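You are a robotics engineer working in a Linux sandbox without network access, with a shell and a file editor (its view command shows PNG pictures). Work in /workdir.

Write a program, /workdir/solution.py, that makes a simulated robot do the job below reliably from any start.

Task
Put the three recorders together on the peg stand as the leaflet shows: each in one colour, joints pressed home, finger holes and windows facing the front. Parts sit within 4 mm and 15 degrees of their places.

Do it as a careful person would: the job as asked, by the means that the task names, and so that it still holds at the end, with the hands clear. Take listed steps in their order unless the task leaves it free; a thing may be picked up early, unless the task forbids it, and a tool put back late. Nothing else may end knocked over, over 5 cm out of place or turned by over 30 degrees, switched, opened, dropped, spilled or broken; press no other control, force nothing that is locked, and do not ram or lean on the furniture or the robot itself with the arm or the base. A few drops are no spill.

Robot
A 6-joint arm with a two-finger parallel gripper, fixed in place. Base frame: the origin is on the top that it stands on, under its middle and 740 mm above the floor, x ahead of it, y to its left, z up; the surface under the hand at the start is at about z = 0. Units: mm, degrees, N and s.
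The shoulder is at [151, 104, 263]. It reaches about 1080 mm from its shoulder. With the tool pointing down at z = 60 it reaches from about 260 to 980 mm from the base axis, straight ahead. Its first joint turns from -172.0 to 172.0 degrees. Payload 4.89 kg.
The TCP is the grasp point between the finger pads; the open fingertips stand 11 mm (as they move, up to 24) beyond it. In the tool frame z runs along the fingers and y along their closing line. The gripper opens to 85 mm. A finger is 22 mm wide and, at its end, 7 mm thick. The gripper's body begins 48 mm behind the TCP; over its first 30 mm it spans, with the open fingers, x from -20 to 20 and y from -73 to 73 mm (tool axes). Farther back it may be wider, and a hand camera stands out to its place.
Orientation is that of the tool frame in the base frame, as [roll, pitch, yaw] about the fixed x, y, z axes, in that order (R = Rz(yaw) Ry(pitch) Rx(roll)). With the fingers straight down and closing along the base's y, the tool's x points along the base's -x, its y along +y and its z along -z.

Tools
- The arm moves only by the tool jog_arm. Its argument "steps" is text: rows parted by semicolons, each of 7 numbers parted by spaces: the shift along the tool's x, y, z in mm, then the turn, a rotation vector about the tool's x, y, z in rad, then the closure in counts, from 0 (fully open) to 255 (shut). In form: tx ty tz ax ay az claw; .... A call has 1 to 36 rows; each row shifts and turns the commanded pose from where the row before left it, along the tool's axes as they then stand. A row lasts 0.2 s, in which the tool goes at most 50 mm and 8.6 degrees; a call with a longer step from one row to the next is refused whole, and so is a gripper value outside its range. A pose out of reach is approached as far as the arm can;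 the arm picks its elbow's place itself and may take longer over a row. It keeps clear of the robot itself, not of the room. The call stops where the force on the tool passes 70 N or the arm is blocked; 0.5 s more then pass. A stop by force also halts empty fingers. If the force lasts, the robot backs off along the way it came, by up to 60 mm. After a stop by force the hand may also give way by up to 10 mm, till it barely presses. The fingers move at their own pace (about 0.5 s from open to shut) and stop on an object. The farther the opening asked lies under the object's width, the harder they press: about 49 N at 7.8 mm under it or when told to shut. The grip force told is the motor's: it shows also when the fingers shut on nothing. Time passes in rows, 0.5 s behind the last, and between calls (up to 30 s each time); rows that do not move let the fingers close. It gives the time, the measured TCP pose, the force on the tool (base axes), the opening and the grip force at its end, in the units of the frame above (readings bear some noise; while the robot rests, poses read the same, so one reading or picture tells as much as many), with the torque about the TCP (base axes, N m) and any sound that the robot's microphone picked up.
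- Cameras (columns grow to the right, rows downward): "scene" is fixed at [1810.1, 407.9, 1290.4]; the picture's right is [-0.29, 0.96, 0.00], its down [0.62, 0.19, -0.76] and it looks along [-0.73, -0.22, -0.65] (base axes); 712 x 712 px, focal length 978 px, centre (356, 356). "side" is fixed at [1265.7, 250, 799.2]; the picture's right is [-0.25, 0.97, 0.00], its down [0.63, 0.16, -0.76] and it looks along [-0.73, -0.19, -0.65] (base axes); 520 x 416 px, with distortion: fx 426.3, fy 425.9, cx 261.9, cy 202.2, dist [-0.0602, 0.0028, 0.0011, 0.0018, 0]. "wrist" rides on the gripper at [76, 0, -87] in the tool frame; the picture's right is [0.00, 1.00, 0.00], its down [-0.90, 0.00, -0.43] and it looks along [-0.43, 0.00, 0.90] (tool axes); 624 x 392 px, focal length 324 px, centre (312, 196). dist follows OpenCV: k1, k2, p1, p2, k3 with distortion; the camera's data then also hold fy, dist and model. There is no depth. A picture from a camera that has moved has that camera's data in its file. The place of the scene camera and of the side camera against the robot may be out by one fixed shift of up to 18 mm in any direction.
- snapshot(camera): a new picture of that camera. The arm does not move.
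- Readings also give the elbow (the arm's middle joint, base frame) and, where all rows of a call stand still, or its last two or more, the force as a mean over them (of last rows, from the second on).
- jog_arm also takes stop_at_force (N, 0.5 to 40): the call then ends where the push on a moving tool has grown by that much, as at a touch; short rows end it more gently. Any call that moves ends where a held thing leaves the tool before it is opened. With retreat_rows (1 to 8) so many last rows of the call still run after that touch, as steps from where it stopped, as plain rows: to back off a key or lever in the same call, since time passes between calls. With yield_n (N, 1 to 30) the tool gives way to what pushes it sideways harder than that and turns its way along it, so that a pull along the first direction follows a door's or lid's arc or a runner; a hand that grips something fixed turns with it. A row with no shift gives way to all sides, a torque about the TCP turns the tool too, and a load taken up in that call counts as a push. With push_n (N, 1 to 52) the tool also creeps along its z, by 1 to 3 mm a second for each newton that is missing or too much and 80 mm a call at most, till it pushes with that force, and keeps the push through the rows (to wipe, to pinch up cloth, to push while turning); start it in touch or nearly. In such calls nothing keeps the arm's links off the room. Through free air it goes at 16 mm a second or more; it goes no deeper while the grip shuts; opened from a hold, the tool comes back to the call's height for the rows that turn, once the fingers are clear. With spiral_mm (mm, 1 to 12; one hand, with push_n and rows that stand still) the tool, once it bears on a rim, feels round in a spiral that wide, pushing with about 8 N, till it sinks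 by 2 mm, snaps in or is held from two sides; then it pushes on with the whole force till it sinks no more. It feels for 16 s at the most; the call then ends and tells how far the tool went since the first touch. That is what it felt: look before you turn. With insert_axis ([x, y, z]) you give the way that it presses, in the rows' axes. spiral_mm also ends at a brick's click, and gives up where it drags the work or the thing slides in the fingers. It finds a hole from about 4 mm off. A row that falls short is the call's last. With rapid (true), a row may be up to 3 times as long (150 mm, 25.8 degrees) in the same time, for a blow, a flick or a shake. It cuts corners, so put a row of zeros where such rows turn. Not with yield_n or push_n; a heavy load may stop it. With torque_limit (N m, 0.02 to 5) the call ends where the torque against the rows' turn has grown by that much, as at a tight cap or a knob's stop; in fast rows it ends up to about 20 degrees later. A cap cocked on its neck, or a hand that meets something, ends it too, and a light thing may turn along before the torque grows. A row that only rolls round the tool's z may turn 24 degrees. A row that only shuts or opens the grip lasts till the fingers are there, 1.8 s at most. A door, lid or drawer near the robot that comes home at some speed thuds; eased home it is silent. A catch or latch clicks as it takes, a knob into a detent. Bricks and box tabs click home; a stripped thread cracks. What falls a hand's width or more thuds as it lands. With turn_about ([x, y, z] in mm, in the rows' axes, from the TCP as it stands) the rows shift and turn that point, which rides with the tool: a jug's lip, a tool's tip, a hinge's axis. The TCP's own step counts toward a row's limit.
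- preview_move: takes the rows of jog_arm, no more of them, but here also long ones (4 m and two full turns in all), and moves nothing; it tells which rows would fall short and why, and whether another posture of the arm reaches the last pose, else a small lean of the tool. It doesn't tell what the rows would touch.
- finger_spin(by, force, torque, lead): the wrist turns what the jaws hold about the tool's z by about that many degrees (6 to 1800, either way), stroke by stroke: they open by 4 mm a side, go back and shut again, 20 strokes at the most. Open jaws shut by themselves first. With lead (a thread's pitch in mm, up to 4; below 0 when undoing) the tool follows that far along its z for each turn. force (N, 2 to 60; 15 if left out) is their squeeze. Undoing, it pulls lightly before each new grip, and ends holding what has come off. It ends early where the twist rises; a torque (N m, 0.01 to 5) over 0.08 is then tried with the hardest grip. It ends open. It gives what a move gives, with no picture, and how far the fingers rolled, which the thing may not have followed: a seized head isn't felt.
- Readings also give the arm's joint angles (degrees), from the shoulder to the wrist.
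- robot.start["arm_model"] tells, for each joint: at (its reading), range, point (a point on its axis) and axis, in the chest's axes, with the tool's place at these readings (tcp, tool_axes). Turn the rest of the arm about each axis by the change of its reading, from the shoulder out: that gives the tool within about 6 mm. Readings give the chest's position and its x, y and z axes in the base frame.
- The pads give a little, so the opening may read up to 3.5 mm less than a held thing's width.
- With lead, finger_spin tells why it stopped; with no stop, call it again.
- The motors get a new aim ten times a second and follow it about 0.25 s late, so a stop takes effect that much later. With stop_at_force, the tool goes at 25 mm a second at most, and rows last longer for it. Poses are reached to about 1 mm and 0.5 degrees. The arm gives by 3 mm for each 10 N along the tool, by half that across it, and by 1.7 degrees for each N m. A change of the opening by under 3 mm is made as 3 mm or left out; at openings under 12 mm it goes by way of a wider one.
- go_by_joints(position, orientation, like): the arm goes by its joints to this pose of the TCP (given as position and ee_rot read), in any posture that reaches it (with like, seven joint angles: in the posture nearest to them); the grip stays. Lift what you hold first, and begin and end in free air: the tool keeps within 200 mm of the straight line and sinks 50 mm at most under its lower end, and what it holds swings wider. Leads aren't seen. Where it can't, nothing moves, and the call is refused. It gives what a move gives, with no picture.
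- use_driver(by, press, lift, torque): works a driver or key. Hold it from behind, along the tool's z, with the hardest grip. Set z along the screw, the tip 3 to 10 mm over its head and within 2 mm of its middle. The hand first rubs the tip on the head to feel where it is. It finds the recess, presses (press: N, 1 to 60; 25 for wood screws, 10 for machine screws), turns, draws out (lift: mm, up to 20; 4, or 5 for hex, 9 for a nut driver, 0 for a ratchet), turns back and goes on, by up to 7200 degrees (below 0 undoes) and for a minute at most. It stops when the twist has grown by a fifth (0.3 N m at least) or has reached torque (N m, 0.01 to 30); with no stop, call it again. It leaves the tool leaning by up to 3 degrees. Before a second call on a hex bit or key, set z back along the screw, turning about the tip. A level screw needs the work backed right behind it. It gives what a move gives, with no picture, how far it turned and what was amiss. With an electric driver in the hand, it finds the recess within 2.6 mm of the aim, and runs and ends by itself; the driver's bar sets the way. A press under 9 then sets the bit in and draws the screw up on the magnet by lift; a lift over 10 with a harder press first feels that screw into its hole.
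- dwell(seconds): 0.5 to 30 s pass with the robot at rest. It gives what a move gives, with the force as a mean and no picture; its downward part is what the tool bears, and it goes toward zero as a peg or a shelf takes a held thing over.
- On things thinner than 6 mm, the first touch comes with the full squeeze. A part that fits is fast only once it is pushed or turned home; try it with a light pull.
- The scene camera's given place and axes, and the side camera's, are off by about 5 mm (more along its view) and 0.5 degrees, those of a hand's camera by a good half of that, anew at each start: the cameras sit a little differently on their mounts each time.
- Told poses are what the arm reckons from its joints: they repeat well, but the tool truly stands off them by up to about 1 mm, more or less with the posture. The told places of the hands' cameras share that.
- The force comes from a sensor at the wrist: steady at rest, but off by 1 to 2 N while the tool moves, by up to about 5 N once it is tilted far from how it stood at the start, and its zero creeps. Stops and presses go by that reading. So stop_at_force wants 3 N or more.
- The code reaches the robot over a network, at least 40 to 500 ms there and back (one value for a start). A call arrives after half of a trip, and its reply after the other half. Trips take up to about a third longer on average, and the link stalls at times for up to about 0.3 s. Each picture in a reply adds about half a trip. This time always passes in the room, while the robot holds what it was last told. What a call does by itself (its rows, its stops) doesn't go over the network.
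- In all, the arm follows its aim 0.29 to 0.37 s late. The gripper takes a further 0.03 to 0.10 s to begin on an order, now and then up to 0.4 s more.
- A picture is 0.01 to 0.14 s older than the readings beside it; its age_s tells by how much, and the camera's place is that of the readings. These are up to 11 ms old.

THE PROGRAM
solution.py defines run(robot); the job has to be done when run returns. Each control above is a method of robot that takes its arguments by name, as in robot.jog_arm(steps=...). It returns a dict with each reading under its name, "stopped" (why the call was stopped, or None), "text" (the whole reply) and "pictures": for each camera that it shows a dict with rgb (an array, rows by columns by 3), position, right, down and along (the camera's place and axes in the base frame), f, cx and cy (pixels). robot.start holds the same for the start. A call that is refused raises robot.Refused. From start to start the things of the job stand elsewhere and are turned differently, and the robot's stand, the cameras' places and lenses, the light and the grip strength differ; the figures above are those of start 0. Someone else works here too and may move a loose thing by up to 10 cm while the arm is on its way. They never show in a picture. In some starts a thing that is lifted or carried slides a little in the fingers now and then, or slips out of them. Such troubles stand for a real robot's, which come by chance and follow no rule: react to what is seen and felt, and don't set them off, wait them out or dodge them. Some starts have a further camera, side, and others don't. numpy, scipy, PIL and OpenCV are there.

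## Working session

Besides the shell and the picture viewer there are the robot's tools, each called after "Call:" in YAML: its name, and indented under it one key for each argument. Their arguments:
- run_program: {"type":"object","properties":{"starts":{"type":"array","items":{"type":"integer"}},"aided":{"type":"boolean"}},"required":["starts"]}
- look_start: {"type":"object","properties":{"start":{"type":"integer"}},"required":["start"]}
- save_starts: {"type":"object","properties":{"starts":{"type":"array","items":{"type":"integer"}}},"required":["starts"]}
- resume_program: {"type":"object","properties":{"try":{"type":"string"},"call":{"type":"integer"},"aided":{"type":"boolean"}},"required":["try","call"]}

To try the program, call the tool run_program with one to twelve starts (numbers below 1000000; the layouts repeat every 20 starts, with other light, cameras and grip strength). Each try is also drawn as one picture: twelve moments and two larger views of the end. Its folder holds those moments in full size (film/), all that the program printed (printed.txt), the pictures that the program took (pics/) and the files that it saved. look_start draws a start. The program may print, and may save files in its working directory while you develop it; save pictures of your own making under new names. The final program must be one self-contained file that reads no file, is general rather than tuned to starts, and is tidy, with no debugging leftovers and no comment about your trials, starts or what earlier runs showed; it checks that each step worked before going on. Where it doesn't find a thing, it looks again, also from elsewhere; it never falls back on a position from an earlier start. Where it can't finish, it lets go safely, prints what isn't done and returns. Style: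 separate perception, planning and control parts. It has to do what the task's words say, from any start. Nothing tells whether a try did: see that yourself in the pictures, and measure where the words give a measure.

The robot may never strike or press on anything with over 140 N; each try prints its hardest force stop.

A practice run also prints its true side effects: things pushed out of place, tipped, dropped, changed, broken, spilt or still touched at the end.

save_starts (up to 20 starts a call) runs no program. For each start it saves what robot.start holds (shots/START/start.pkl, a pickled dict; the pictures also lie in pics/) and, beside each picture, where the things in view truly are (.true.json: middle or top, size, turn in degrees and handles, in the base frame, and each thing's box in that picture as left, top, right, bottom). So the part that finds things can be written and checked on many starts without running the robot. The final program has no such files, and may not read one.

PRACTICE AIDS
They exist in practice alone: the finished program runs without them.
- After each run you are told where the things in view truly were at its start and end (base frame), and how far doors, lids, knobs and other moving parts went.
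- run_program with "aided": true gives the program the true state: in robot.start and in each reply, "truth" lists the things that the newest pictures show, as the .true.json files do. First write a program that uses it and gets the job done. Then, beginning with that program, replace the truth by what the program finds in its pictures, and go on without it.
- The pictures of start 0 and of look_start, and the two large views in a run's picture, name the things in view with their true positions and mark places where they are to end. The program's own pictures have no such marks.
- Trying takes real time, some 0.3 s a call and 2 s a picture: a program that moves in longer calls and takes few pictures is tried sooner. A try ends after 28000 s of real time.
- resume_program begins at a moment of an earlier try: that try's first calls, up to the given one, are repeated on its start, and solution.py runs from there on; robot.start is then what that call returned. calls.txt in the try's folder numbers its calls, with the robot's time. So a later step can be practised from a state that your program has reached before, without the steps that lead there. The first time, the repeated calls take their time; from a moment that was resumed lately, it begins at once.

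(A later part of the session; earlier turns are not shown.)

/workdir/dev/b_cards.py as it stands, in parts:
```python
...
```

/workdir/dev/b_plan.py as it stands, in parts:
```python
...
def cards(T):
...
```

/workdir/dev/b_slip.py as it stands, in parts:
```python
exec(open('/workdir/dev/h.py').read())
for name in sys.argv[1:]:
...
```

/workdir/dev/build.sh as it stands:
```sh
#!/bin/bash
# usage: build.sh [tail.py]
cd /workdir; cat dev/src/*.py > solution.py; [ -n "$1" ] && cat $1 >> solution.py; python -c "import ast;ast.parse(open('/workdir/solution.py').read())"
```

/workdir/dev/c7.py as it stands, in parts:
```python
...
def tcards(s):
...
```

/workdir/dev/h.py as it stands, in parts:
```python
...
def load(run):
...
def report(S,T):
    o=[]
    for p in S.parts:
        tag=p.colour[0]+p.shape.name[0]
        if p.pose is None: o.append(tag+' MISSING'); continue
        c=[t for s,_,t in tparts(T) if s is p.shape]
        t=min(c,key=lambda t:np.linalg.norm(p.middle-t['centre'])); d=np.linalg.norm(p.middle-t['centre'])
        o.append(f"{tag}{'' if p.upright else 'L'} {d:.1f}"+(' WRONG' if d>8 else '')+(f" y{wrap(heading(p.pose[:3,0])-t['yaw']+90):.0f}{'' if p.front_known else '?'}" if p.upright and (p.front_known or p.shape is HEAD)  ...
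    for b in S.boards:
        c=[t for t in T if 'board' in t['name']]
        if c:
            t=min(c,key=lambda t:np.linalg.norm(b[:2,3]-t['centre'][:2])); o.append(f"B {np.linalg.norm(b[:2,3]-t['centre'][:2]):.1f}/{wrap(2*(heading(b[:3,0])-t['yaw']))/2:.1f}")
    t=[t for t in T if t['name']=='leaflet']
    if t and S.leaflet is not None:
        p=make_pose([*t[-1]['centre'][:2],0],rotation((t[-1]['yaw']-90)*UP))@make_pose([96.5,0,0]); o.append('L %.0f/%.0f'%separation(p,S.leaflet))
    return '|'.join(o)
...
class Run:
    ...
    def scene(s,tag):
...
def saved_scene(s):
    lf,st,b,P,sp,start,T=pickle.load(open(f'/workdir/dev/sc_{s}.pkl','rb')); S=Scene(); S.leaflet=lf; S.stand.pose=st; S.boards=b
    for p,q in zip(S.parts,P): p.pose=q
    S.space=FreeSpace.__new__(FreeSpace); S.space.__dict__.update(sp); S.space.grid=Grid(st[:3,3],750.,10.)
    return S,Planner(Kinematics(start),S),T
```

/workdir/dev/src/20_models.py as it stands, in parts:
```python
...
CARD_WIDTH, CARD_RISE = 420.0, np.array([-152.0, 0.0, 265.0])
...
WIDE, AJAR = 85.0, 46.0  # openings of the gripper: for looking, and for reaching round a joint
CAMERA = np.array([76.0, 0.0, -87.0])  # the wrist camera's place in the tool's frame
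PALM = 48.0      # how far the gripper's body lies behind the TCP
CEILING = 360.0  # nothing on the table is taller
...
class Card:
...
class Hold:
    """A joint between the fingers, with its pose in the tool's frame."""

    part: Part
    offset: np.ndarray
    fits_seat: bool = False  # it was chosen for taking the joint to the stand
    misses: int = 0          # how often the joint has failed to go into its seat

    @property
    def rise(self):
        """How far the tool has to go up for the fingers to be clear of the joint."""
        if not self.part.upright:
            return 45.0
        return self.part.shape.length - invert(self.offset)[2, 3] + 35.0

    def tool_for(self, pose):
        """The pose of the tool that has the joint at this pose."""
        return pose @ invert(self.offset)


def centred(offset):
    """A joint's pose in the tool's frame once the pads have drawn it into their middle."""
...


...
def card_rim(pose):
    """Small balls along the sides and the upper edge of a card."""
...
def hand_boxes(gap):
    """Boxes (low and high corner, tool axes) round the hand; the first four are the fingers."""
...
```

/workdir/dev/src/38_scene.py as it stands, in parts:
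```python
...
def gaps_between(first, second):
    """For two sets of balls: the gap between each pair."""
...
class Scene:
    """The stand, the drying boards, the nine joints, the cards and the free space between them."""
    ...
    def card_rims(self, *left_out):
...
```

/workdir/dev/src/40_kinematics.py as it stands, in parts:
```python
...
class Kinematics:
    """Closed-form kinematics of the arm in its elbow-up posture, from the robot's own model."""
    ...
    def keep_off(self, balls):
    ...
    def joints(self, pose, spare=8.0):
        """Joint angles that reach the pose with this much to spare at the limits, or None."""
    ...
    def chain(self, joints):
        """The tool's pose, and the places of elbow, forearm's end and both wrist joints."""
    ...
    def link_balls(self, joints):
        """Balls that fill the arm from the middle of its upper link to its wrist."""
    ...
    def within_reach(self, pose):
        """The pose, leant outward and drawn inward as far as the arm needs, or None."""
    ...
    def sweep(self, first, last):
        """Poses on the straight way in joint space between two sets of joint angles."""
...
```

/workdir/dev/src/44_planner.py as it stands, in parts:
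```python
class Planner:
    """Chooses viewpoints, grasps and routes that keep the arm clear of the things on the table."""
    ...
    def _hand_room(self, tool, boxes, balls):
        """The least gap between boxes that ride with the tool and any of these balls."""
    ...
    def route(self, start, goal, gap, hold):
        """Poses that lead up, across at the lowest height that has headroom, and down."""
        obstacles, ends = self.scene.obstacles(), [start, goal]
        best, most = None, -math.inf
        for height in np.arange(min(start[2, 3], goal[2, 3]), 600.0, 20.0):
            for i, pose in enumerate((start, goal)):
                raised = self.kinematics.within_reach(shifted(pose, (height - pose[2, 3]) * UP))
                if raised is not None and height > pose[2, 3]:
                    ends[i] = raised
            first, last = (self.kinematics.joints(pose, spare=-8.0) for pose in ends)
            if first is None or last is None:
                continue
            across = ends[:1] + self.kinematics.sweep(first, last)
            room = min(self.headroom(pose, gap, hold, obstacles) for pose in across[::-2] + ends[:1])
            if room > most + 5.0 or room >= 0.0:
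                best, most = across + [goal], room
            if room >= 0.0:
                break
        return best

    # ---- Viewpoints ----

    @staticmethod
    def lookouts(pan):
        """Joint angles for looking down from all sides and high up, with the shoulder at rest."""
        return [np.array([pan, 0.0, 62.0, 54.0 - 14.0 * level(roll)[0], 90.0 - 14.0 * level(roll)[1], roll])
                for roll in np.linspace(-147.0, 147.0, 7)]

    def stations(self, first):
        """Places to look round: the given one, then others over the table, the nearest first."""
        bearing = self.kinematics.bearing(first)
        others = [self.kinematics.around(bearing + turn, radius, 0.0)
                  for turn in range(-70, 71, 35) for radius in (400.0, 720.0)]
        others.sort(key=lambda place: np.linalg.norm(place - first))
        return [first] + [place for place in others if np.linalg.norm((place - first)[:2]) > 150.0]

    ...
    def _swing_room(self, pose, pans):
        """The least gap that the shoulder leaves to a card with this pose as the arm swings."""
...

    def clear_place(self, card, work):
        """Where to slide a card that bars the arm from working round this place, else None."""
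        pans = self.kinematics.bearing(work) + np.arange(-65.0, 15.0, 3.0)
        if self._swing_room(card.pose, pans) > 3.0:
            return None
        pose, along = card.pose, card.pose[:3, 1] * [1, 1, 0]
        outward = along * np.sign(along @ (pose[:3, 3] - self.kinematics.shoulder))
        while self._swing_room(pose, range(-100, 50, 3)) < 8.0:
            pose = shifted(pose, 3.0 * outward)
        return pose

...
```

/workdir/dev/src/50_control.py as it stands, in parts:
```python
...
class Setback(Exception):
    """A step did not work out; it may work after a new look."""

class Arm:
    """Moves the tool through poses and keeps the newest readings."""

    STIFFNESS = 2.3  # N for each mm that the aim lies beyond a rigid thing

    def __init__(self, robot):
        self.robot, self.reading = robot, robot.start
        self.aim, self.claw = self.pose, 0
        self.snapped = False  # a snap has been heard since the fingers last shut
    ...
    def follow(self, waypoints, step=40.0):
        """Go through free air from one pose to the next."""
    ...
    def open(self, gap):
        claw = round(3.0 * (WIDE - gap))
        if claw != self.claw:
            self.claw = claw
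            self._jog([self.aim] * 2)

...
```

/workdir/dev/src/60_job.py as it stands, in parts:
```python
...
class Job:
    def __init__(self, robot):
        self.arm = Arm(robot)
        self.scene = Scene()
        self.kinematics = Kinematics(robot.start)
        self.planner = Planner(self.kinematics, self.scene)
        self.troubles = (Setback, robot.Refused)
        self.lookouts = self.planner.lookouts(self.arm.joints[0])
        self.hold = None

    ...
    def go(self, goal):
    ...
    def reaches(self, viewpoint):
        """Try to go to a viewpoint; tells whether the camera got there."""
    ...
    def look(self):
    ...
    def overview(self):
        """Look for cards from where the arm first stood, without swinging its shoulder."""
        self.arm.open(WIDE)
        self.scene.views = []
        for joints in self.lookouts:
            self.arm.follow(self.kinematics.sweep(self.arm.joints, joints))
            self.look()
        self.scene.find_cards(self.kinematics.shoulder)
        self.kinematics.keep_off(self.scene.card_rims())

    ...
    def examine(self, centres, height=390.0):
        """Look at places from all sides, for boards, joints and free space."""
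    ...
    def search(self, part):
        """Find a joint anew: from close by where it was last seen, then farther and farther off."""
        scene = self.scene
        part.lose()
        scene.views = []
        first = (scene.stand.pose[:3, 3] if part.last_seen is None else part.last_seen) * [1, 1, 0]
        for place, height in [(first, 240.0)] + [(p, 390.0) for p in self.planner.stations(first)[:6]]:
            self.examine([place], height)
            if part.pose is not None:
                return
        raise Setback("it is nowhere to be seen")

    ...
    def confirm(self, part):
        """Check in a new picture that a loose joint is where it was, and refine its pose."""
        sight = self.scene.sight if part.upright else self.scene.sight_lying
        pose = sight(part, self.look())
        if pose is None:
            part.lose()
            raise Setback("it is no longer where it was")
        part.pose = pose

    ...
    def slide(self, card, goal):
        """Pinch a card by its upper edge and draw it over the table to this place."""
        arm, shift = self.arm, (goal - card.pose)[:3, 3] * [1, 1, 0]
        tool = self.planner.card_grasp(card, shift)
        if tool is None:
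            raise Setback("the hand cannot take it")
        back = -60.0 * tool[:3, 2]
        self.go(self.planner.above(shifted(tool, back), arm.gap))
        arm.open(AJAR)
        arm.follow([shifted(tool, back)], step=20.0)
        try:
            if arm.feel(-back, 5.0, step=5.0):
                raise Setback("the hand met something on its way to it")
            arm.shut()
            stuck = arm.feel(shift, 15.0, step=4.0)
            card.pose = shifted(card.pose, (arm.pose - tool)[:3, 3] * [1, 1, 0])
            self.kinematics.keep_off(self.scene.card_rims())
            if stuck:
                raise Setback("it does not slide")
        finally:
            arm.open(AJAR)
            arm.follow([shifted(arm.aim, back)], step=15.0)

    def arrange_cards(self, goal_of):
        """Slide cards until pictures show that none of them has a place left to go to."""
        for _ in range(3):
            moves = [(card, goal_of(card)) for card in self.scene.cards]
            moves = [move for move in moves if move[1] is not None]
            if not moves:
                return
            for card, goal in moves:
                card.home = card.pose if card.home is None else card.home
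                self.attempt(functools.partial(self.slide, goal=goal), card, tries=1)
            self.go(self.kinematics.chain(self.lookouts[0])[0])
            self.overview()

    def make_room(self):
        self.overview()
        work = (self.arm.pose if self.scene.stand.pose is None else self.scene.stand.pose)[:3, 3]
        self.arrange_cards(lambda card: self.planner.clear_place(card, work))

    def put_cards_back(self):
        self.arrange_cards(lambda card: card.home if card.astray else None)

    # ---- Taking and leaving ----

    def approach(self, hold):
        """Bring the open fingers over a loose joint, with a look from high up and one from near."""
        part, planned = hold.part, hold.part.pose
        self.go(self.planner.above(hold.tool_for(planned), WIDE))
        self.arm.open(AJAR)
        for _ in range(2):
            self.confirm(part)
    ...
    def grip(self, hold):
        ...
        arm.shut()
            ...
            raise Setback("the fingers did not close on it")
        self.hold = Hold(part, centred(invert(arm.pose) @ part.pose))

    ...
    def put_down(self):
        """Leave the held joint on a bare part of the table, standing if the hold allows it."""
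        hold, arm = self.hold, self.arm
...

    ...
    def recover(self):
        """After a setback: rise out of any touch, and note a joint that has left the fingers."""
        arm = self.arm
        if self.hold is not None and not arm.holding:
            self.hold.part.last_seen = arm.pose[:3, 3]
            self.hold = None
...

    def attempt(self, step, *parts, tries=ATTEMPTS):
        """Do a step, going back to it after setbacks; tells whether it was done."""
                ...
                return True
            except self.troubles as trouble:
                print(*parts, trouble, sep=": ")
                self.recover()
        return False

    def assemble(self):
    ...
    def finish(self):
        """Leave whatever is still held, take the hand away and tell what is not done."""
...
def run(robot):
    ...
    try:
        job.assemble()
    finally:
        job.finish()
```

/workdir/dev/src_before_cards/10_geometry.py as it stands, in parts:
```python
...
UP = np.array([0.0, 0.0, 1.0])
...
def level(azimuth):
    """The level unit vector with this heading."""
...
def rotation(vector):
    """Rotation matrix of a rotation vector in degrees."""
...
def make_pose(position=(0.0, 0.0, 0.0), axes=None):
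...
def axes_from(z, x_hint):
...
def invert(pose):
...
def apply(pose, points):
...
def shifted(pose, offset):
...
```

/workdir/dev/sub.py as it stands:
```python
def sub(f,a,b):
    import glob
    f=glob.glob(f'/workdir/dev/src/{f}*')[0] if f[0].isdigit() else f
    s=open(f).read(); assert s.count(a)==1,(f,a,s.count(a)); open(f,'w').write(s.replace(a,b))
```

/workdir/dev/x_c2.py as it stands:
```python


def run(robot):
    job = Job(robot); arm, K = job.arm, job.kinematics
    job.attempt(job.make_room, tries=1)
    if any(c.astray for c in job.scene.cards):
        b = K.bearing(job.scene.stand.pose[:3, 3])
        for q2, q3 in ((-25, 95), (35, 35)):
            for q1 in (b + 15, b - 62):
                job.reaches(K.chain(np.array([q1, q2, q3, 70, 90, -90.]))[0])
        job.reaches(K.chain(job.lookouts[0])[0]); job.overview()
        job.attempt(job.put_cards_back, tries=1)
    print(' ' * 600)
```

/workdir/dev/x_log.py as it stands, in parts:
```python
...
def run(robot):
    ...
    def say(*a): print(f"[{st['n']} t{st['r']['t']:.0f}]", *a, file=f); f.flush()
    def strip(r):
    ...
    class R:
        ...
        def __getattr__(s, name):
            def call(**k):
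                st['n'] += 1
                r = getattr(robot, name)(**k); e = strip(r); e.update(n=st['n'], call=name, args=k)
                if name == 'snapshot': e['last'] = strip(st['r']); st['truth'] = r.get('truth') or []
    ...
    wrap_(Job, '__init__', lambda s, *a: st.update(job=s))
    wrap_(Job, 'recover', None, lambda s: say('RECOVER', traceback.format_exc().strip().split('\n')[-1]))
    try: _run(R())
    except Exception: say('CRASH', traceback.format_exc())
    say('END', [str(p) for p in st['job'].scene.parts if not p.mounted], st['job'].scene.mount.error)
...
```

```bash
cd /workdir/dev; export OMP_NUM_THREADS=1 OPENBLAS_NUM_THREADS=1; cat > c9.py <<'E'
from c7 import *
s=13
st=pickle.load(open(f'/workdir/shots/{s}/start.pkl','rb')); K=Kinematics(st); S=Scene(); P=Planner(K,S)
S.cards=[Card(c) for n,c in tcards(s)]; K.keep_off(S.card_rims()); card=S.cards[0]; others=S.card_rims(card); shift=card.pose[:3,1]*84
print(apply(invert(card.pose),others[31:60:7,:3]))
for place,slant,side in itertools.product((-195,195,),range(-90,91,15),(1,-1)):
    axes = axes_from(-CARD_RISE, level(90.0 * side)) @ rotation([0.0, slant, 0.0]); tool = card.pose @ make_pose(0.98 * CARD_RISE + place * level(90.0), axes)
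    if P._hand_room(tool, hand_boxes(AJAR), card_rim(card.pose))<4: continue
    o=[]
    for moved, back in itertools.product((0.0, 1.0), (0.0, 70.0)):
        pose = shifted(tool, moved * shift - back * tool[:3, 2]); j=K.joints(pose,-50)
        o.append(f"{P._hand_room(pose, hand_boxes(AJAR), others):.0f}/{'-' if j is None else round(gaps_between(K.link_balls(j), others).min())}{'X' if K.joints(pose) is None else ''}")
    print(place,slant,side,*o,None if K.joints(tool,-50) is None else K.joints(tool,-50).round())
E
python3 c9.py
```

```text
[[-284.48  214.53  340.  ]
 [-282.65  109.55  340.  ]
 [-280.82    4.56  340.  ]
 [-278.98 -100.42  340.  ]
 [-277.15 -205.41  340.  ]]
-195 -90 -1 99/-X 99/-X 96/-X 99/-X None
-195 -75 -1 91/-X 99/-X 73/-X 72/-X None
-195 -60 -1 79/-X 91/-X 53/-X 41/-X None
-195 -45 -1 60/-X 65/-X 34/-X 6/-X None
-195 -30 1 29/28X -1/67X 30/29X 0/67 [  37.  -24.  138.   83.  119. -170.]
-195 -30 -1 35/-X 35/-X 29/-X -2/-X None
-195 -15 1 23/37X -2/88X 23/38X -0/88X [  39.  -37.  144.   93.  120. -177.]
-195 -15 -1 19/-X 3/-X 24/37X -2/88X None
-195 0 1 20/41X -2/96X 25/41X -1/96X [ 38. -52. 151. 103. 120. 173.]
-195 0 -1 20/41X -2/96X 25/41X -1/96X [ 38. -52. 151. 103. 120.  -7.]
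-195 15 1 19/-X 3/-X 24/37X -2/88X None
-195 15 -1 23/37X -2/88X 23/38X -0/88X [ 39. -37. 144.  93. 120.   3.]
-195 30 1 35/-X 35/-X 29/-X -2/-X None
-195 30 -1 29/28X -1/67X 30/29 0/67 [ 37. -24. 138.  83. 119.  10.]
-195 45 1 48/-X 65/-X 34/-X 6/-X None
-195 45 -1 34/22 -0/38 35/23 1/39 [ 35. -12. 132.  74. 117.  15.]
-195 60 1 50/-X 91/-X 48/-X 41/-X None
-195 75 1 68/-X 99/-X 49/-X 56/-X None
-195 90 1 94/-X 99/-X 59/-X 84/-X None
195 -90 1 99/-32X 99/-X 99/-X 99/-X [  34.   70.   28.    8.  100. -150.]
195 -75 1 95/-28X 99/-X 99/-X 99/-X [  36.   60.   39.   23.  105. -153.]
195 -60 1 81/-2X 90/-45X 99/-X 99/-X [  38.   50.   52.   39.  110. -156.]
195 -45 1 59/24 61/5X 99/-15X 99/-X [  40.   40.   65.   58.  114. -161.]
195 -30 1 35/51 31/43 93/18 99/2X [  41.   31.   79.   77.  117. -167.]
195 -30 -1 32/-11 2/39 38/-9 4/39 [ 40.  12. 127. 174. 113. -20.]
195 -15 1 27/45X 4/79X 74/46X 77/44X [  42.   23.   92.   99.  119. -174.]
195 -15 -1 26/32 3/88 38/33 7/88 [ 42.  12. 117. 148. 118. -11.]
195 0 1 26/44X 4/96X 51/63X 43/78X [ 42.  16. 105. 122. 120. 178.]
195 0 -1 26/44 4/96 51/63 43/78 [ 42.  16. 105. 122. 120.  -2.]
195 15 1 26/32X 3/88X 38/33X 7/88X [ 42.  12. 117. 148. 118. 169.]
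195 15 -1 27/45 4/79 54/46 67/44 [ 42.  23.  92.  99. 119.   6.]
195 30 1 32/-11 2/39 38/-9 4/39 [ 40.  12. 127. 174. 113. 160.]
195 30 -1 35/51 31/43 60/18 90/2X [ 41.  31.  79.  77. 117.  13.]
195 45 1 35/-21 2/-23 37/-18 3/-21 [ 36.  16. 135. 201. 105. 153.]
195 45 -1 54/24 61/5X 77/-15X 99/-X [ 40.  40.  65.  58. 114.  19.]
195 60 -1 55/-2X 88/-45X 99/-X 99/-X [ 38.  50.  52.  39. 110.  24.]
195 75 -1 68/-28X 99/-X 99/-X 99/-X [ 36.  60.  39.  23. 105.  27.]
195 90 -1 92/-32X 99/-X 99/-X 99/-X [ 34.  70.  28.   8. 100.  30.]
```

```bash
cd /workdir/dev; export OMP_NUM_THREADS=1 OPENBLAS_NUM_THREADS=1; cat > e.py <<'E'
from sub import sub
sub('44','''        for moved, back in itertools.product((0.0, 1.0), (0.0, 70.0)):
            pose = shifted(tool, moved * shift - back * tool[:3, 2])
''','''        back = -PINCH_DEPTH * tool[:3, 2]
        for moved, away in itertools.product((0, shift), (0, back, back + 25 * UP, back + 50 * UP)):
            pose = shifted(tool, moved + away)
''')
sub('20','''PALM = 48.0 ''','''PINCH_DEPTH = 42.0  # how far the hand goes in to pinch a card, from where it is clear of it
PALM = 48.0 ''')
sub('60','back = -60.0 * tool[:3, 2]','back = -PINCH_DEPTH * tool[:3, 2]')
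sub('/workdir/dev/c7.py','-60*UP','-42*UP')
E
python3 e.py; python3 c7.py;  cat x_c2.py x_log.py > x_tmp.py; ./build.sh dev/x_tmp.py
```

```text
== 6
[382. 203.   0.] 72 (array([-149.,  195.,  260.]), array([  48.,   34.,   74.,   73.,  114., -162.])) 411.0 54 1.1s
[432. 255.   0.] 72 (array([-149.,  195.,  260.]), array([  48.,   44.,   56.,   66.,  114., -162.])) 411.0 3 0.9s
== 7
[126. 454.  75.] 27 (array([-149.,    0.,  260.]), array([ 24., -18., 123.,  94.,  62., -23.])) 411.0 31 0.9s
[145. 473.  75.] 27 (array([-149.,    0.,  260.]), array([ 26., -14., 121.,  96.,  62., -22.])) 411.0 3 0.9s
== 9
[357. 213.   0.] 42 (array([-149.,   78.,  260.]), array([  52.,    9.,  112.,  111.,  119., -162.])) 406.0 54 0.9s
[391. 238.   0.] 42 (array([-149.,   78.,  260.]), array([  51.,   13.,  106.,  111.,  119., -163.])) 406.0 3 0.9s
== 11
== 12
[126. 454.  75.] 27 (array([-149.,    0.,  260.]), array([ 24., -18., 123.,  94.,  62., -23.])) 411.0 31 0.8s
[145. 473.  75.] 27 (array([-149.,    0.,  260.]), array([ 26., -14., 121.,  96.,  62., -22.])) 411.0 3 1.0s
== 13
[425. 142.   0.] 84 (array([-149.,   -0.,  260.]), array([ 38.,  15., 104.,  72., 115.,  18.])) 415.0 24 1.2s
[126. 454.  75.] 27 (array([-149.,    0.,  260.]), array([ 24., -18., 123.,  94.,  62., -23.])) 411.0 39 1.2s
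[485. 200.   0.] 84 (array([-149.,   39.,  260.]), array([ 39.,  31.,  81.,  64., 114.,  19.])) 415.0 42 1.1s
[145. 473.  75.] 27 (array([-149.,    0.,  260.]), array([ 26., -14., 121.,  96.,  62., -22.])) 411.0 31 1.2s
== 19
[490. 162.   0.] 24 (array([-149.,  195.,  260.]), array([ 40.,  29.,  83.,  98., 120.,   3.])) 415.0 26 1.1s
[163. 429.  75.] 42 (array([-149.,  -39.,  260.]), array([ 21., -11., 117.,  94.,  63., -27.])) 411.0 41 1.3s
[507. 179.   0.] 24 (array([-149.,  195.,  260.]), array([ 40.,  42.,  61.,  72., 118.,  11.])) 411.0 50 1.2s
[192. 459.  75.] 42 (array([-149.,    0.,  260.]), array([ 21., -10., 117.,  94.,  63., -27.])) 411.0 49 1.4s
== 10
== 1
```

```bash
cd /workdir/dev; export OMP_NUM_THREADS=1 OPENBLAS_NUM_THREADS=1; cat > e.py <<'E'
from sub import sub
f='/workdir/dev/src/44_planner.py'; s=open(f).read()
a=s.index('    @staticmethod\n    def lookouts'); b=s.index('    def stations')
s=s[:a]+'''    def lookouts(self, pan):
        """Poses for looking down from all sides and from high up, with the shoulder at rest."""
        for roll in np.linspace(-147.0, 147.0, 7):
            pitch, swing = (54.0, 90.0) - 14.0 * level(roll)[:2]
            yield self.kinematics.chain(np.array([pan, 0.0, 62.0, pitch, swing, roll]))[0]

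'''+s[b:]
open(f,'w').write(s)
sub('60','self.lookouts = self.planner.lookouts(self.arm.joints[0])','self.lookouts = list(self.planner.lookouts(self.arm.joints[0]))')
sub('60','''        for joints in self.lookouts:
            self.arm.follow(self.kinematics.sweep(self.arm.joints, joints))
            self.look()
''','''        for pose in self.lookouts:
            self.go(pose)
            self.look()
''')
f='/workdir/dev/src/60_job.py'; s=open(f).read()
a=s.index('    def arrange_cards'); b=s.index('    # ---- Taking and leaving')
s=s[:a]+'''    def arrange_cards(self, goal_of):
        """Slide cards to their goals until pictures show none that has one; gives those left."""
        for rounds_left in (3, 2, 1, 0):
            self.overview()
            goals = {card: goal_of(card) for card in self.scene.cards}
            amiss = [card for card, goal in goals.items() if goal is not None]
            if not amiss or not rounds_left:
                return amiss
            for card in amiss:
                card.home = card.pose if card.home is None else card.home
                self.attempt(functools.partial(self.slide, goal=goals[card]), card, tries=1)

    def make_room(self):
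        """Move cards out of the shoulder's way. One that stays there is light and will yield."""
        stayed = self.arrange_cards(self.planner.clear_place)
        self.kinematics.keep_off(self.scene.card_rims(*stayed))

    def put_cards_back(self):
        if any(card.home is not None for card in self.scene.cards):
            self.arrange_cards(lambda card: card.home if card.astray else None)

'''+s[b:]
open(f,'w').write(s)
sub('44','''    def clear_place(self, card, work):
        """Where to slide a card that bars the arm from working round this place, else None."""
        pans = self.kinematics.bearing(work) + np.arange(-65.0, 15.0, 3.0)
        if self._swing_room(card.pose, pans) > 3.0:
''','''    def clear_place(self, card):
        """Where to slide a card that bars the arm from working round the stand, else None."""
        stand = self.scene.stand.pose
        bearing = 0.0 if stand is None else self.kinematics.bearing(stand[:3, 3])
        if self._swing_room(card.pose, bearing + np.arange(-65.0, 15.0, 3.0)) > 3.0:
''')
sub('50','''class Arm:''','''class Impasse(Setback):
    """A step did not work out, and doing it again will not help."""


class Arm:''')
sub('60','''        for place, height in [(first, 240.0)] + [(p, 390.0) for p in self.planner.stations(first)[:6]]:
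            self.examine([place], height)
            if part.pose is not None:
                return
        raise Setback("it is nowhere to be seen")''','''        stations = self.planner.stations(first)
        for places, height in (([first], 240.0), (stations, 390.0), (stations[:5], 300.0)):
            for place in places:
                self.examine([place], height)
                if part.pose is not None:
                    return
        raise Impasse("it is nowhere to be seen")''')
sub('60','''            except self.troubles as trouble:
                print(*parts, trouble, sep=": ")
                self.recover()
''','''            except Exception as trouble:
                print(*parts, trouble, sep=": ")
                self.recover()
                if isinstance(trouble, Impasse):
                    break
''')
sub('60','''        if pose is None:
            raise Setback("there is no room to put it down")
''','''        if pose is None:
            pose = hold.origin
''')
sub('60','''"""Leave the held joint on a bare part of the table, standing if the hold allows it."""''','''"""Leave the held joint on the bare table, standing if it can; else where it came from."""''')
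sub('60','centred(invert(arm.pose) @ part.pose))','centred(invert(arm.pose) @ part.pose), part.pose)')
sub('20','''    fits_seat: bool = False  # it was chosen for taking the joint to the stand
    misses: int = 0          # how''','''    origin: np.ndarray = None  # the joint's pose when it was taken
    fits_seat: bool = False    # the hold was chosen for taking the joint to the stand
    misses: int = 0            # how''')
sub('60','''        arm = self.arm
        self.reaches(self.kinematics.within_reach(shifted(arm.aim, (480.0 - arm.aim[2, 3]) * UP)))
''','''        rise = max(480.0 - self.arm.aim[2, 3], 0.0)
        self.reaches(self.kinematics.within_reach(shifted(self.arm.aim, rise * UP)))
''')
sub('60','''    try:
        job.assemble()
    finally:
        job.finish()''','''    job.attempt(job.assemble, tries=1)
    job.finish()''')
sub('/workdir/dev/x_log.py',"say('RECOVER', traceback.format_exc().strip().split('\\n')[-1])","say('RECOVER', traceback.format_exc().strip().split('\\n')[-1] if 'Setback' in traceback.format_exc().strip().split('\\n')[-1] else traceback.format_exc())")
sub('/workdir/dev/h.py','''    t=[t for t in T if t['name']=='leaflet']
    if t and S.leaflet is not None:''','''    t=[t for t in T if t['name']=='leaflet']
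    if 0:''')
sub('/workdir/dev/h.py','S.leaflet=lf;','S.cards=[] if lf is None else [Card(lf)];')
E
python3 e.py; ./build.sh dev/x_log.py; cat l.sh
```

```text
#!/bin/bash
# usage: l.sh pattern run...
p=$1; shift
for r in "$@"; do echo "== $r"; grep -E "$p" /workdir/runs/${r#runs/}/log.txt | sed -e 's/ joint//' -e 's/  */ /g' -e 's/\[ /[/g' -e 's/<run_path>.//' | cut -c1-${W:-150}; done
```

Call:
run_program:
  starts: [33,39]
  aided: true

```text
start 33: the program ran to its end; ended at 45 s after 236 calls; force stops 0; side effects: none; picture: runs/022_start33/film.png
truly, at the start (base frame, mm): recorder peg stand middle [673.0, 71.0, 49.0], turned 146.0 degrees; recorder foot joint middle [768.0, 195.0, 43.0], turned -25.0 degrees; recorder foot joint middle [371.0, -44.0, 43.0], turned 93.0 degrees; recorder foot joint middle [429.0, -5.0, 43.0], turned -2.0 degrees; recorder middle joint middle [353.0, -144.0, 96.0], turned 63.0 degrees; recorder head joint middle [470.0, -67.0, 76.0], turned 83.0 degrees; recorder middle joint middle [923.0, 228.0, 96.0], turned 85.0 degrees; recorder head joint middle [816.0, 138.0, 76.0], turned 65.0 degrees; recorder middle joint middle [411.0, -106.0, 96.0], turned -22.0 degrees; recorder head joint middle [822.0, 240.0, 76.0], turned 0.0 degrees; leaflet middle [358.0, 211.0, 133.0], turned 44.0 degrees; patch chart middle [194.0, 386.0, 170.0], turned -135.0 degrees
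truly, at the end (base frame, mm): recorder peg stand middle [673.0, 71.0, 49.0], turned 146.0 degrees; recorder foot joint middle [768.0, 195.0, 43.0], turned -25.0 degrees; recorder foot joint middle [371.0, -44.0, 43.0], turned 93.0 degrees; recorder foot joint middle [429.0, -5.0, 43.0], turned -2.0 degrees; recorder middle joint middle [353.0, -144.0, 96.0], turned 63.0 degrees; recorder head joint middle [470.0, -67.0, 76.0], turned 83.0 degrees; recorder middle joint middle [923.0, 228.0, 96.0], turned 85.0 degrees; recorder head joint middle [816.0, 138.0, 76.0], turned 65.0 degrees; recorder middle joint middle [411.0, -106.0, 96.0], turned -22.0 degrees; recorder head joint middle [822.0, 240.0, 76.0], turned 0.0 degrees
no route leads there
no route leads there
the peg stand is nowhere to be seen
the peg stand is nowhere to be seen
the peg stand is nowhere to be seen
the peg stand is nowhere to be seen
the peg stand is nowhere to be seen
the peg stand is nowhere to be seen
the peg stand is nowhere to be seen
Not done: the red foot joint is not on the stand.
Not done: the ivory foot joint is not on the stand.
Not done: the blue foot joint is not on the stand.
Not done: the red middle joint is not on the stand.
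Not done: the ivory middle joint is not on the stand.
Not done: the blue middle joint is not on the stand.
Not done: the red head joint is not on the stand.
Not done: the ivory head joint is not on the stand.
Not done: the blue head joint is not on the stand.

start 39: the program ran to its end; ended at 966 s after 428 calls; force stops 0; side effects: wp yellow lead a was pushed out of place; wp chart was pushed out of place; picture: runs/022_start39/film.png
truly, at the start (base frame, mm): recorder peg stand middle [612.0, 26.0, 49.0], turned 134.0 degrees; recorder foot joint middle [720.0, 219.0, 43.0], turned -20.0 degrees; recorder foot joint middle [562.0, -192.0, 43.0], turned 110.0 degrees; recorder foot joint middle [607.0, -138.0, 43.0], turned 15.0 degrees; recorder middle joint middle [574.0, -293.0, 96.0], turned 80.0 degrees; recorder head joint middle [664.0, -186.0, 76.0], turned 100.0 degrees; recorder middle joint middle [871.0, 266.0, 96.0], turned 90.0 degrees; recorder head joint middle [781.0, 141.0, 25.0], turned -102.0 degrees; recorder middle joint middle [619.0, -239.0, 96.0], turned -5.0 degrees; recorder head joint middle [770.0, 268.0, 76.0], turned 5.0 degrees; leaflet middle [422.0, 230.0, 133.0], turned 45.0 degrees; patch chart middle [231.0, 361.0, 170.0], turned -135.0 degrees; drying board middle [796.0, 242.0, 21.0], turned 45.0 degrees
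truly, at the end (base frame, mm): recorder peg stand middle [612.0, 26.0, 49.0], turned 134.0 degrees; recorder foot joint middle [673.0, -47.0, 54.0], turned 133.0 degrees; recorder foot joint middle [607.0, 22.0, 54.0], turned 134.0 degrees; recorder foot joint middle [540.0, 89.0, 54.0], turned 135.0 degrees; recorder middle joint middle [673.0, -47.0, 154.0], turned 134.0 degrees; recorder head joint middle [673.0, -47.0, 284.0], turned 131.0 degrees; recorder middle joint middle [607.0, 22.0, 154.0], turned 132.0 degrees; recorder head joint middle [607.0, 22.0, 284.0], turned 129.0 degrees; recorder middle joint middle [540.0, 89.0, 154.0], turned 131.0 degrees; recorder head joint middle [540.0, 89.0, 284.0], turned 132.0 degrees; leaflet middle [432.0, 228.0, 133.0], turned 47.0 degrees
no route leads there
no route leads there
ivory middle joint: the arm was stopped (stopped in row 22: the held thing left the tool; the commanded pose is now the measured one)
```

```bash
cd /workdir; head -c 1500 runs/022_start33/calls.txt; echo; head -20 runs/022_start33/log.txt | cut -c1-300; dev/l.sh 'EVENT|RECOV|MISS|STAND|parking|righting' 022_start39
```

```text
1 7.3 s jog_arm
2 7.4 s snapshot
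3 8.8 s jog_arm

[2 t7] RECOVER <run_path>.Setback: no route leads there
[4 t9] RECOVER <run_path>.Setback: no route leads there
[37 t9] RECOVER <run_path>.Setback: the peg stand is nowhere to be seen
[70 t9] RECOVER <run_path>.Setback: the peg stand is nowhere to be seen
[103 t9] RECOVER <run_path>.Setback: the peg stand is nowhere to be seen
[136 t9] RECOVER <run_path>.Setback: the peg stand is nowhere to be seen
[169 t9] RECOVER <run_path>.Setback: the peg stand is nowhere to be seen
[202 t9] RECOVER <run_path>.Setback: the peg stand is nowhere to be seen
[235 t9] RECOVER <run_path>.Setback: the peg stand is nowhere to be seen
[236 t9] END ['red foot joint', 'ivory foot joint', 'blue foot joint', 'red middle joint', 'ivory middle joint', 'blue middle joint', 'red head joint', 'ivory head joint', 'blue head joint'] [0. 0. 0. 0. 0. 0.]
== 022_start39
[2 t7] RECOVER Setback: no route leads there
[3 t9] RECOVER Setback: no route leads there
[10 t24] STAND [614.5 27.8 0. ] yaw44 tilt0.0
[161 t390] parking [492.2 -62.5 0. ] yaw100 tilt0.0 0.3s
[161 t390] righting ivory head tcp[-7.3 9.5 86.4] az127 lean70 3.5s
[175 t419] parking [492.2 -62.5 0. ] yaw100 tilt0.0 0.3s
[232 t550] EVENT stopped in row 22: the held thing left the tool; the commanded pose is now the measured one thud [805.4, 151.9, 351.1] 0.0
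[232 t550] RECOVER Setback: the arm was stopped (stopped in row 22: the held thing left the tool; the commanded pose is now the measured one)
```

```bash
cd /workdir/dev; cat > e.py <<'E'
from sub import sub
sub('50','claw = round(3.0 * (WIDE - gap))','claw = max(round(3.0 * (WIDE - gap)), 0)')
sub('44','''        best, most = None, -math.inf
        for height in np.arange(min(start[2, 3], goal[2, 3]), 600.0, 20.0):''','''        best, most, lowest = None, -math.inf, min(start[2, 3], goal[2, 3])
        for height in np.arange(lowest, max(lowest + 1.0, 600.0), 20.0):''')
sub('/workdir/dev/x_log.py',"""                r = getattr(robot, name)(**k); e""","""                try: r = getattr(robot, name)(**k)
                except robot.Refused as x: st['n'] -= 1; say('EVENT REFUSED', x); raise
                e""")
E
python3 e.py; cd ..; W=230 dev/l.sh '^\[2(2[0-9]|[3-6][0-9]) |^    [a-z]' 022_start39 | tail -42
```

```text
== 022_start39
 red foot [720.3 219.7 12. ] yaw-2 tilt0.3 front=False ERR[0.4 0.6 -0. ] y108 T0 
 ivory foot [562.5 -190.8 12.2] yaw6 tilt0.1 front=False ERR[0.5 1.2 0.2] y-14 T0 
 blue foot [607.4 -137. 12.1] yaw5 tilt0.1 front=False ERR[0.4 0.9 0.1] y80 T0 
 red middle [574.2 -292.2 11.9] yaw-12 tilt0.0 front=True ERR[0.2 0.8 -0.1] y-2 T0 
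 ivory middle [871.9 267.1 12. ] yaw4 tilt0.0 front=True ERR[0.9 1.1 0. ] y4 T0 
 blue middle [619.3 -238.4 12. ] yaw-96 tilt0.0 front=True ERR[0.3 0.6 0. ] y-1 T0 
 red head [664.2 -184.8 12.1] yaw15 tilt0.3 front=False ERR[-0.1 1.2 0.1] y5 T0 
 ivory head [719.1 155.9 25.1] yaw78 tilt90.4 front=False ERR[0.7 1.3 -0.3] y-90 T90 
 blue head [769.8 269.8 12.2] yaw-85 tilt0.0 front=True ERR[-0.2 1.8 0.2] y0 T0 
 missing 0
 ivory head [719.2 155.5 25.3] yaw78 tilt90.3 front=False ERR[0.7 0.9 -0. ] y-90 T90 
 missing 0
[221 t529] sight ivory middle [871.8 266.8 12. ] yaw-0 tilt0.0 s0.95 True ERR[0.8 0.8 0. ] y-0 T0
[223 t530] sight ivory middle [871.6 266.8 12. ] yaw-0 tilt0.0 s0.93 True ERR[0.6 0.8 0. ] y-0 T0
[227 t538] feel [-0. -0. -81.] 6.0 5.0 False F [0.1 0.5 0.6] gap46.4 [-0.4 -0.2 -1. ] 
[228 t540] shut None F [0.3 0. 0.7] gap23.0 [-0.5 -0.2 -0.2] 
[232 t550] EVENT stopped in row 22: the held thing left the tool; the commanded pose is now the measured one thud [805.4, 151.9, 351.1] 0.0
[232 t550] RECOVER Setback: the arm was stopped (stopped in row 22: the held thing left the tool; the commanded pose is now the measured one)
[245 t576] boards ['[794.6 241.8 0.1] yaw45 tilt0.3', '[590.4 -215. -0.2] yaw50 tilt0.0', '[842.8 -385.9 0. ] yaw45 tilt0.1'] 0.2s
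[245 t576]s 0.7s 
 ivory middle [817.3 163. -0. ] yaw-117 tilt0.0 front=True ERR[0.3 1. -0. ] y2 T0 
 missing 0
[245 t576] grasp ivory middle tcp[0. 0. 122.] az0 lean-0 0.2s
[249 t589] sight ivory middle [817.8 162.6 0. ] yaw-118 tilt0.0 s0.90 True ERR[0.8 0.6 0. ] y1 T0
[251 t590] sight ivory middle [817.7 162.5 0. ] yaw-118 tilt0.0 s0.93 True ERR[0.7 0.5 0. ] y1 T0
[258 t602] feel [-0. -0. -81.] 6.0 5.0 False F [0.5 0.4 0.5] gap46.4 [-0.3 -0.2 -0.5] 
[259 t604] shut None F [0.5 0.5 0.4] gap23.0 [-0.2 -0.1 -0.2] 
[265 t617] held ivory middle None s[8.5 9.1 9.1] dots2 [-0. -0.1 -0. ] [0. -0. -1.1] ERR[-0.2 -0.5 -0.7] y1 T0 -> ERR[-0.2 -0.5 -0.7] y2 T0
```

```bash
cd /workdir/dev; sed -i '/job.overview()/d' x_c2.py; cat x_c2.py x_log.py > x_tmp.py; ./build.sh dev/x_tmp.py
```

```text
(no output)
```

Call:
run_program:
  starts: [33,39,29]
  aided: true

```text
start 33: the program ran to its end; ended at 260 s after 97 calls; force stops 0; side effects: none; picture: runs/023_start33/film.png
truly, at the start (base frame, mm): recorder peg stand middle [673.0, 71.0, 49.0], turned 146.0 degrees; recorder foot joint middle [768.0, 195.0, 43.0], turned -25.0 degrees; recorder foot joint middle [371.0, -44.0, 43.0], turned 93.0 degrees; recorder foot joint middle [429.0, -5.0, 43.0], turned -2.0 degrees; recorder middle joint middle [353.0, -144.0, 96.0], turned 63.0 degrees; recorder head joint middle [470.0, -67.0, 76.0], turned 83.0 degrees; recorder middle joint middle [923.0, 228.0, 96.0], turned 85.0 degrees; recorder head joint middle [816.0, 138.0, 76.0], turned 65.0 degrees; recorder middle joint middle [411.0, -106.0, 96.0], turned -22.0 degrees; recorder head joint middle [822.0, 240.0, 76.0], turned 0.0 degrees; leaflet middle [358.0, 211.0, 133.0], turned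 44.0 degrees; patch chart middle [194.0, 386.0, 170.0], turned -135.0 degrees
truly, at the end (base frame, mm): recorder peg stand middle [673.0, 71.0, 49.0], turned 146.0 degrees; recorder foot joint middle [768.0, 195.0, 43.0], turned -25.0 degrees; recorder foot joint middle [371.0, -44.0, 43.0], turned 93.0 degrees; recorder foot joint middle [429.0, -5.0, 43.0], turned -2.0 degrees; recorder middle joint middle [353.0, -144.0, 96.0], turned 63.0 degrees; recorder head joint middle [470.0, -67.0, 76.0], turned 83.0 degrees; recorder middle joint middle [923.0, 228.0, 96.0], turned 85.0 degrees; recorder head joint middle [816.0, 138.0, 76.0], turned 65.0 degrees; recorder middle joint middle [411.0, -106.0, 96.0], turned -22.0 degrees; recorder head joint middle [822.0, 240.0, 76.0], turned 0.0 degrees

start 39: the program ran to its end; ended at 263 s after 98 calls; force stops 0; side effects: none; picture: runs/023_start39/film.png
truly, at the start (base frame, mm): recorder peg stand middle [612.0, 26.0, 49.0], turned 134.0 degrees; recorder foot joint middle [720.0, 219.0, 43.0], turned -20.0 degrees; recorder foot joint middle [562.0, -192.0, 43.0], turned 110.0 degrees; recorder foot joint middle [607.0, -138.0, 43.0], turned 15.0 degrees; recorder middle joint middle [574.0, -293.0, 96.0], turned 80.0 degrees; recorder head joint middle [664.0, -186.0, 76.0], turned 100.0 degrees; recorder middle joint middle [871.0, 266.0, 96.0], turned 90.0 degrees; recorder head joint middle [781.0, 141.0, 25.0], turned -102.0 degrees; recorder middle joint middle [619.0, -239.0, 96.0], turned -5.0 degrees; recorder head joint middle [770.0, 268.0, 76.0], turned 5.0 degrees; leaflet middle [422.0, 230.0, 133.0], turned 45.0 degrees; patch chart middle [231.0, 361.0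, 170.0], turned -135.0 degrees; drying board middle [796.0, 242.0, 21.0], turned 45.0 degrees
truly, at the end (base frame, mm): recorder peg stand middle [612.0, 26.0, 49.0], turned 134.0 degrees; recorder foot joint middle [720.0, 219.0, 43.0], turned -20.0 degrees; recorder foot joint middle [562.0, -192.0, 43.0], turned 110.0 degrees; recorder foot joint middle [607.0, -138.0, 43.0], turned 15.0 degrees; recorder middle joint middle [574.0, -293.0, 96.0], turned 80.0 degrees; recorder head joint middle [664.0, -186.0, 76.0], turned 100.0 degrees; recorder middle joint middle [871.0, 266.0, 96.0], turned 90.0 degrees; recorder head joint middle [781.0, 141.0, 25.0], turned -102.0 degrees; recorder middle joint middle [619.0, -239.0, 96.0], turned -5.0 degrees; recorder head joint middle [770.0, 268.0, 76.0], turned 5.0 degrees

start 29: the program ran to its end; ended at 232 s after 83 calls; force stops 0; side effects: none; picture: runs/023_start29/film.png
truly, at the start (base frame, mm): recorder peg stand middle [435.0, 115.0, 49.0], turned 50.0 degrees; recorder foot joint middle [682.0, 199.0, 43.0], turned 4.0 degrees; recorder foot joint middle [455.0, -118.0, 43.0], turned 77.0 degrees; recorder foot joint middle [522.0, -98.0, 43.0], turned -18.0 degrees; recorder middle joint middle [409.0, -209.0, 96.0], turned 47.0 degrees; recorder head joint middle [564.0, -169.0, 25.0], turned 161.0 degrees; recorder middle joint middle [802.0, 304.0, 96.0], turned 114.0 degrees; recorder head joint middle [838.0, 115.0, 16.0], turned 145.0 degrees; recorder middle joint middle [476.0, -189.0, 96.0], turned -38.0 degrees; recorder head joint middle [708.0, 265.0, 76.0], turned 29.0 degrees; leaflet middle [300.0, 291.0, 133.0], turned 36.0 degrees; pin cap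 middle [742.0, 445.0, 7.0], turned 45.0 degrees; pin cap middle [767.0, 421.0, 7.0], turned 45.0 degrees; pin cap middle [792.0, 396.0, 7.0], turned 45.0 degrees; drying board middle [742.0, 252.0, 21.0], turned 69.0 degrees; pin cap middle [817.0, 371.0, 7.0], turned 45.0 degrees
truly, at the end (base frame, mm): recorder peg stand middle [435.0, 115.0, 49.0], turned 50.0 degrees; recorder foot joint middle [682.0, 199.0, 43.0], turned 4.0 degrees; recorder foot joint middle [455.0, -118.0, 43.0], turned 77.0 degrees; recorder foot joint middle [522.0, -98.0, 43.0], turned -18.0 degrees; recorder middle joint middle [409.0, -209.0, 96.0], turned 47.0 degrees; recorder head joint middle [564.0, -169.0, 25.0], turned 161.0 degrees; recorder middle joint middle [802.0, 304.0, 96.0], turned 114.0 degrees; recorder head joint middle [838.0, 115.0, 16.0], turned 145.0 degrees; recorder middle joint middle [476.0, -189.0, 96.0], turned -38.0 degrees; recorder head joint middle [708.0, 265.0, 76.0], turned 29.0 degrees
```

```bash
cd /workdir; W=200 dev/l.sh 'cards|pinch|feel|EVENT|RECOV|CRASH' 023_start33 023_start39 023_start29; python3 dev/b_cards.py runs/023_*
```

```text
== 023_start33
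[14 t28] cards ['[424.5 140.4 0.7] yaw-46 tilt0.3', '[122.6 452.7 76.3] yaw135 tilt0.4'] 3.0s
[14 t28] pinch [424.5 140.4 0.7] yaw-46 tilt0.3 [62.1 61. 0. ] [349.2 274.1 260.7] yaw-162 tilt127.7 [38.8 19.8 97.6 69.7 114.8 17.8] 0.6s
[18 t47] feel [-11. -31.4 -25.7] 5.0 False F [0.1 2.2 0.1] gap46.0 [-0.2 -0.4 -0.8] 
[20 t54] feel [62.1 61. 0. ] 15.0 False F [-1. 1.6 -0.1] gap3.2 [-0.2 -0.5 -1.1] 
[22 t57] pinch [122.6 452.7 76.3] yaw135 tilt0.4 [21.1 21.3 0. ] [230.1 347.9 335.3] yaw-135 tilt149.9 [24.3 -18.4 123.3 93. 62.2 -24. ] 0.7s
[26 t73] feel [-15.1 14.7 -36.3] 5.0 False F [0.1 -3. 0.9] gap46.0 [-0.5 -0.5 -1. ] 
[28 t77] feel [21.1 21.3 0. ] 15.0 False F [-0.1 -3.7 0.1] gap2.8 [-1. -0.9 -0.9] 
[45 t108] cards ['[487.4 202.2 0.5] yaw-45 tilt0.1', '[143.4 472. 76.4] yaw136 tilt0.3'] 2.4s
[66 t182] cards ['[487.5 202.1 0.4] yaw-45 tilt0.1', '[143.3 471.9 76.4] yaw136 tilt0.3'] 2.5s
[66 t182] pinch [487.5 202.1 0.4] yaw-45 tilt0.1 [-62.9 -61.7 0. ] [439. 363. 260.2] yaw-162 tilt127.8 [39.9 35.8 72.7 60.7 114. 18.7] 0.8s
[70 t199] feel [-10.8 -31.4 -25.7] 5.0 False F [-0.2 2.5 0.1] gap46.0 [-0.4 -0.1 0.5] 
[72 t206] feel [-62.9 -61.7 0. ] 15.0 False F [0.5 2.4 -0.2] gap2.8 [-0.4 0.3 0.5] 
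[74 t209] pinch [143.3 471.9 76.4] yaw136 tilt0.3 [-20.8 -19.2 -0. ] [251.3 368.5 335.7] yaw-134 tilt150.0 [26. -13.4 119.9 95.2 62.1 -22.6] 0.7s
[78 t223] feel [-15.2 14.5 -36.4] 5.0 False F [0.1 -3.2 0.6] gap46.0 [-0.8 -0.4 0.8] 
[80 t227] feel [-20.8 -19.2 -0. ] 15.0 False F [1.2 -3.2 0.9] gap2.8 [-0.2 -0.2 0.6] 
[97 t259] cards ['[425.3 140.5 0.5] yaw-45 tilt0.2', '[122.5 452.2 76.2] yaw136 tilt0.3'] 2.7s
== 023_start39
[14 t28] cards ['[162.1 430.4 76.7] yaw135 tilt0.2', '[490.1 163.4 0.6] yaw-45 tilt0.2'] 2.6s
[14 t28] pinch [162.1 430.4 76.7] yaw135 tilt0.2 [29.9 29.5 0. ] [294.9 351.3 336. ] yaw-135 tilt150.0 [20.8 -10.8 117.5 93.6 62.8 -27. ] 0.8s
[18 t45] feel [-14.7 14.9 -36.4] 5.0 False F [-1.3 1.2 -0.1] gap46.0 [0.4 0.4 -0.4] 
[20 t50] feel [29.9 29.5 0. ] 15.0 False F [-1.2 0.1 -0.6] gap2.7 [-0.3 -0.5 -0.4] 
[22 t53] pinch [490.1 163.4 0.6] yaw-45 tilt0.2 [16.9 17.1 0. ] [521.5 406. 261. ] yaw-151 tilt138.9 [39.6 37.8 67.6 74.3 118.4 10.4] 0.8s
[26 t70] feel [-1.9 -27.6 -31.6] 5.0 False F [1.5 -1.6 2.9] gap46.0 [-0.2 0.2 -0.8] 
[28 t73] feel [16.9 17.1 0. ] 15.0 False F [1. -1.6 3. ] gap3.1 [-0.6 0.1 -1. ] 
[46 t108] cards ['[190.6 458.5 76.6] yaw135 tilt0.2', '[503.8 182.1 0.5] yaw-45 tilt0.2'] 2.7s
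[67 t184] cards ['[190.8 458.7 76.4] yaw135 tilt0.2', '[503.8 182. 0.2] yaw-45 tilt0.2'] 2.4s
[67 t184] pinch [190.8 458.7 76.4] yaw135 tilt0.2 [-28.7 -28.2 0. ] [297. 353.1 335.7] yaw-135 tilt150.0 [21.1 -10.2 117. 93.5 62.8 -27.4] 1.0s
[71 t200] feel [-14.9 14.8 -36.4] 5.0 False F [-0.8 1.9 -0.3] gap46.0 [-0.9 -0.5 -1.4] 
[73 t205] feel [-28.7 -28.2 0. ] 15.0 False F [0. 1.7 -0.4] gap2.7 [-0.6 -1.5 -1.4] 
[75 t208] pinch [503.8 182. 0.2] yaw-45 tilt0.2 [-13.8 -18.6 0. ] [537.3 424.2 260.7] yaw-143 tilt147.1 [40.4 32.2 77.8 95.3 119.8 3.5] 0.8s
[79 t226] feel [6.5 -21.9 -35.3] 5.0 False F [1.4 -1.1 2.3] gap46.0 [0.1 -0.3 0.3] 
[81 t229] feel [-13.8 -18.6 0. ] 15.0 False F [0.9 0.7 3.5] gap2.7 [0.1 -0.1 0.9] 
[98 t262] cards ['[161.4 429.1 76.5] yaw136 tilt0.2', '[487.9 164.8 0.4] yaw-45 tilt0.2'] 2.5s
== 023_start29
[14 t30] cards ['[-15.2 455.6 76.4] yaw135 tilt0.1', '[356.7 213.4 0.4] yaw-54 tilt0.2'] 3.1s
[14 t30] pinch [356.7 213.4 0.4] yaw-54 tilt0.2 [33.9 24.8 0. ] [395.1 425.5 260.2] yaw36 tilt150.3 [49.9 17.1 101.1 110.5 118.8 -164.4] 0.9s
[19 t54] feel [12.3 -16.8 -36.5] 5.0 False F [-1.4 0.2 2.2] gap46.0 [-0.4 -0.5 0.4] 
[21 t59] feel [33.9 24.8 0. ] 15.0 False F [-2.3 -0.3 1.2] gap3.2 [-1. -0.5 -0.1] 
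[38 t92] cards ['[-15.4 455.5 76.2] yaw135 tilt0.1', '[388. 238.1 0.3] yaw-55 tilt0.1'] 2.7s
[59 t170] cards ['[-15.9 454.7 76.3] yaw135 tilt0.1', '[387.8 238.3 0.3] yaw-55 tilt0.1'] 3.0s
[59 t170] pinch [387.8 238.3 0.3] yaw-55 tilt0.1 [-31.1 -24.9 0. ] [428.9 449.7 260.3] yaw35 tilt150.3 [48.9 21.9 94.4 108.7 118.8 -164.5] 0.9s
[64 t193] feel [12.1 -17. -36.5] 5.0 False F [-1.5 0. 1.8] gap46.0 [0.6 1.4 0.1] 
[66 t198] feel [-31.1 -24.9 0. ] 15.0 False F [-1. 1. 2.] gap2.8 [-0.2 1.3 0.4] 
[83 t232] cards ['[-15.8 455. 76.2] yaw135 tilt0.2', '[353.8 214.2 0.3] yaw-55 tilt0.2'] 2.7s
== runs/023_start29
  21 leaflet [32. 26.  0.] 41mm yaw-1 tilt0 q1 49 q2 22 lowest 29
  66 leaflet [-1.  2.  0.] 2mm yaw-1 tilt0 q1 50 q2 17 lowest -45
== runs/023_start33
  20 leaflet [62. 60.  0.] 86mm yaw0 tilt0 q1 40 q2 31 lowest 23
  28 patch chart [21. 21.  0.] 30mm yaw0 tilt0 q1 26 q2 -14 lowest 21
  72 leaflet [ 0. -1.  0.] 1mm yaw1 tilt0 q1 39 q2 24 lowest -56
  80 patch chart [0. 2. 0.] 2mm yaw1 tilt0 q1 25 q2 -18 lowest -56
== runs/023_start39
  20 patch chart [29. 28.  0.] 40mm yaw0 tilt0 q1 23 q2 -4 lowest 18
  28 leaflet [14. 18.  0.] 23mm yaw0 tilt0 q1 40 q2 41 lowest 18
  73 patch chart [ 0. -1.  0.] 1mm yaw0 tilt0 q1 18 q2 -17 lowest -59
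  80 leaflet [12. 20.  0.] 23mm yaw0 tilt0 q1 40 q2 32 lowest -59
  81 leaflet [-1.  2.  0.] 2mm yaw0 tilt0 q1 40 q2 29 lowest -59
```

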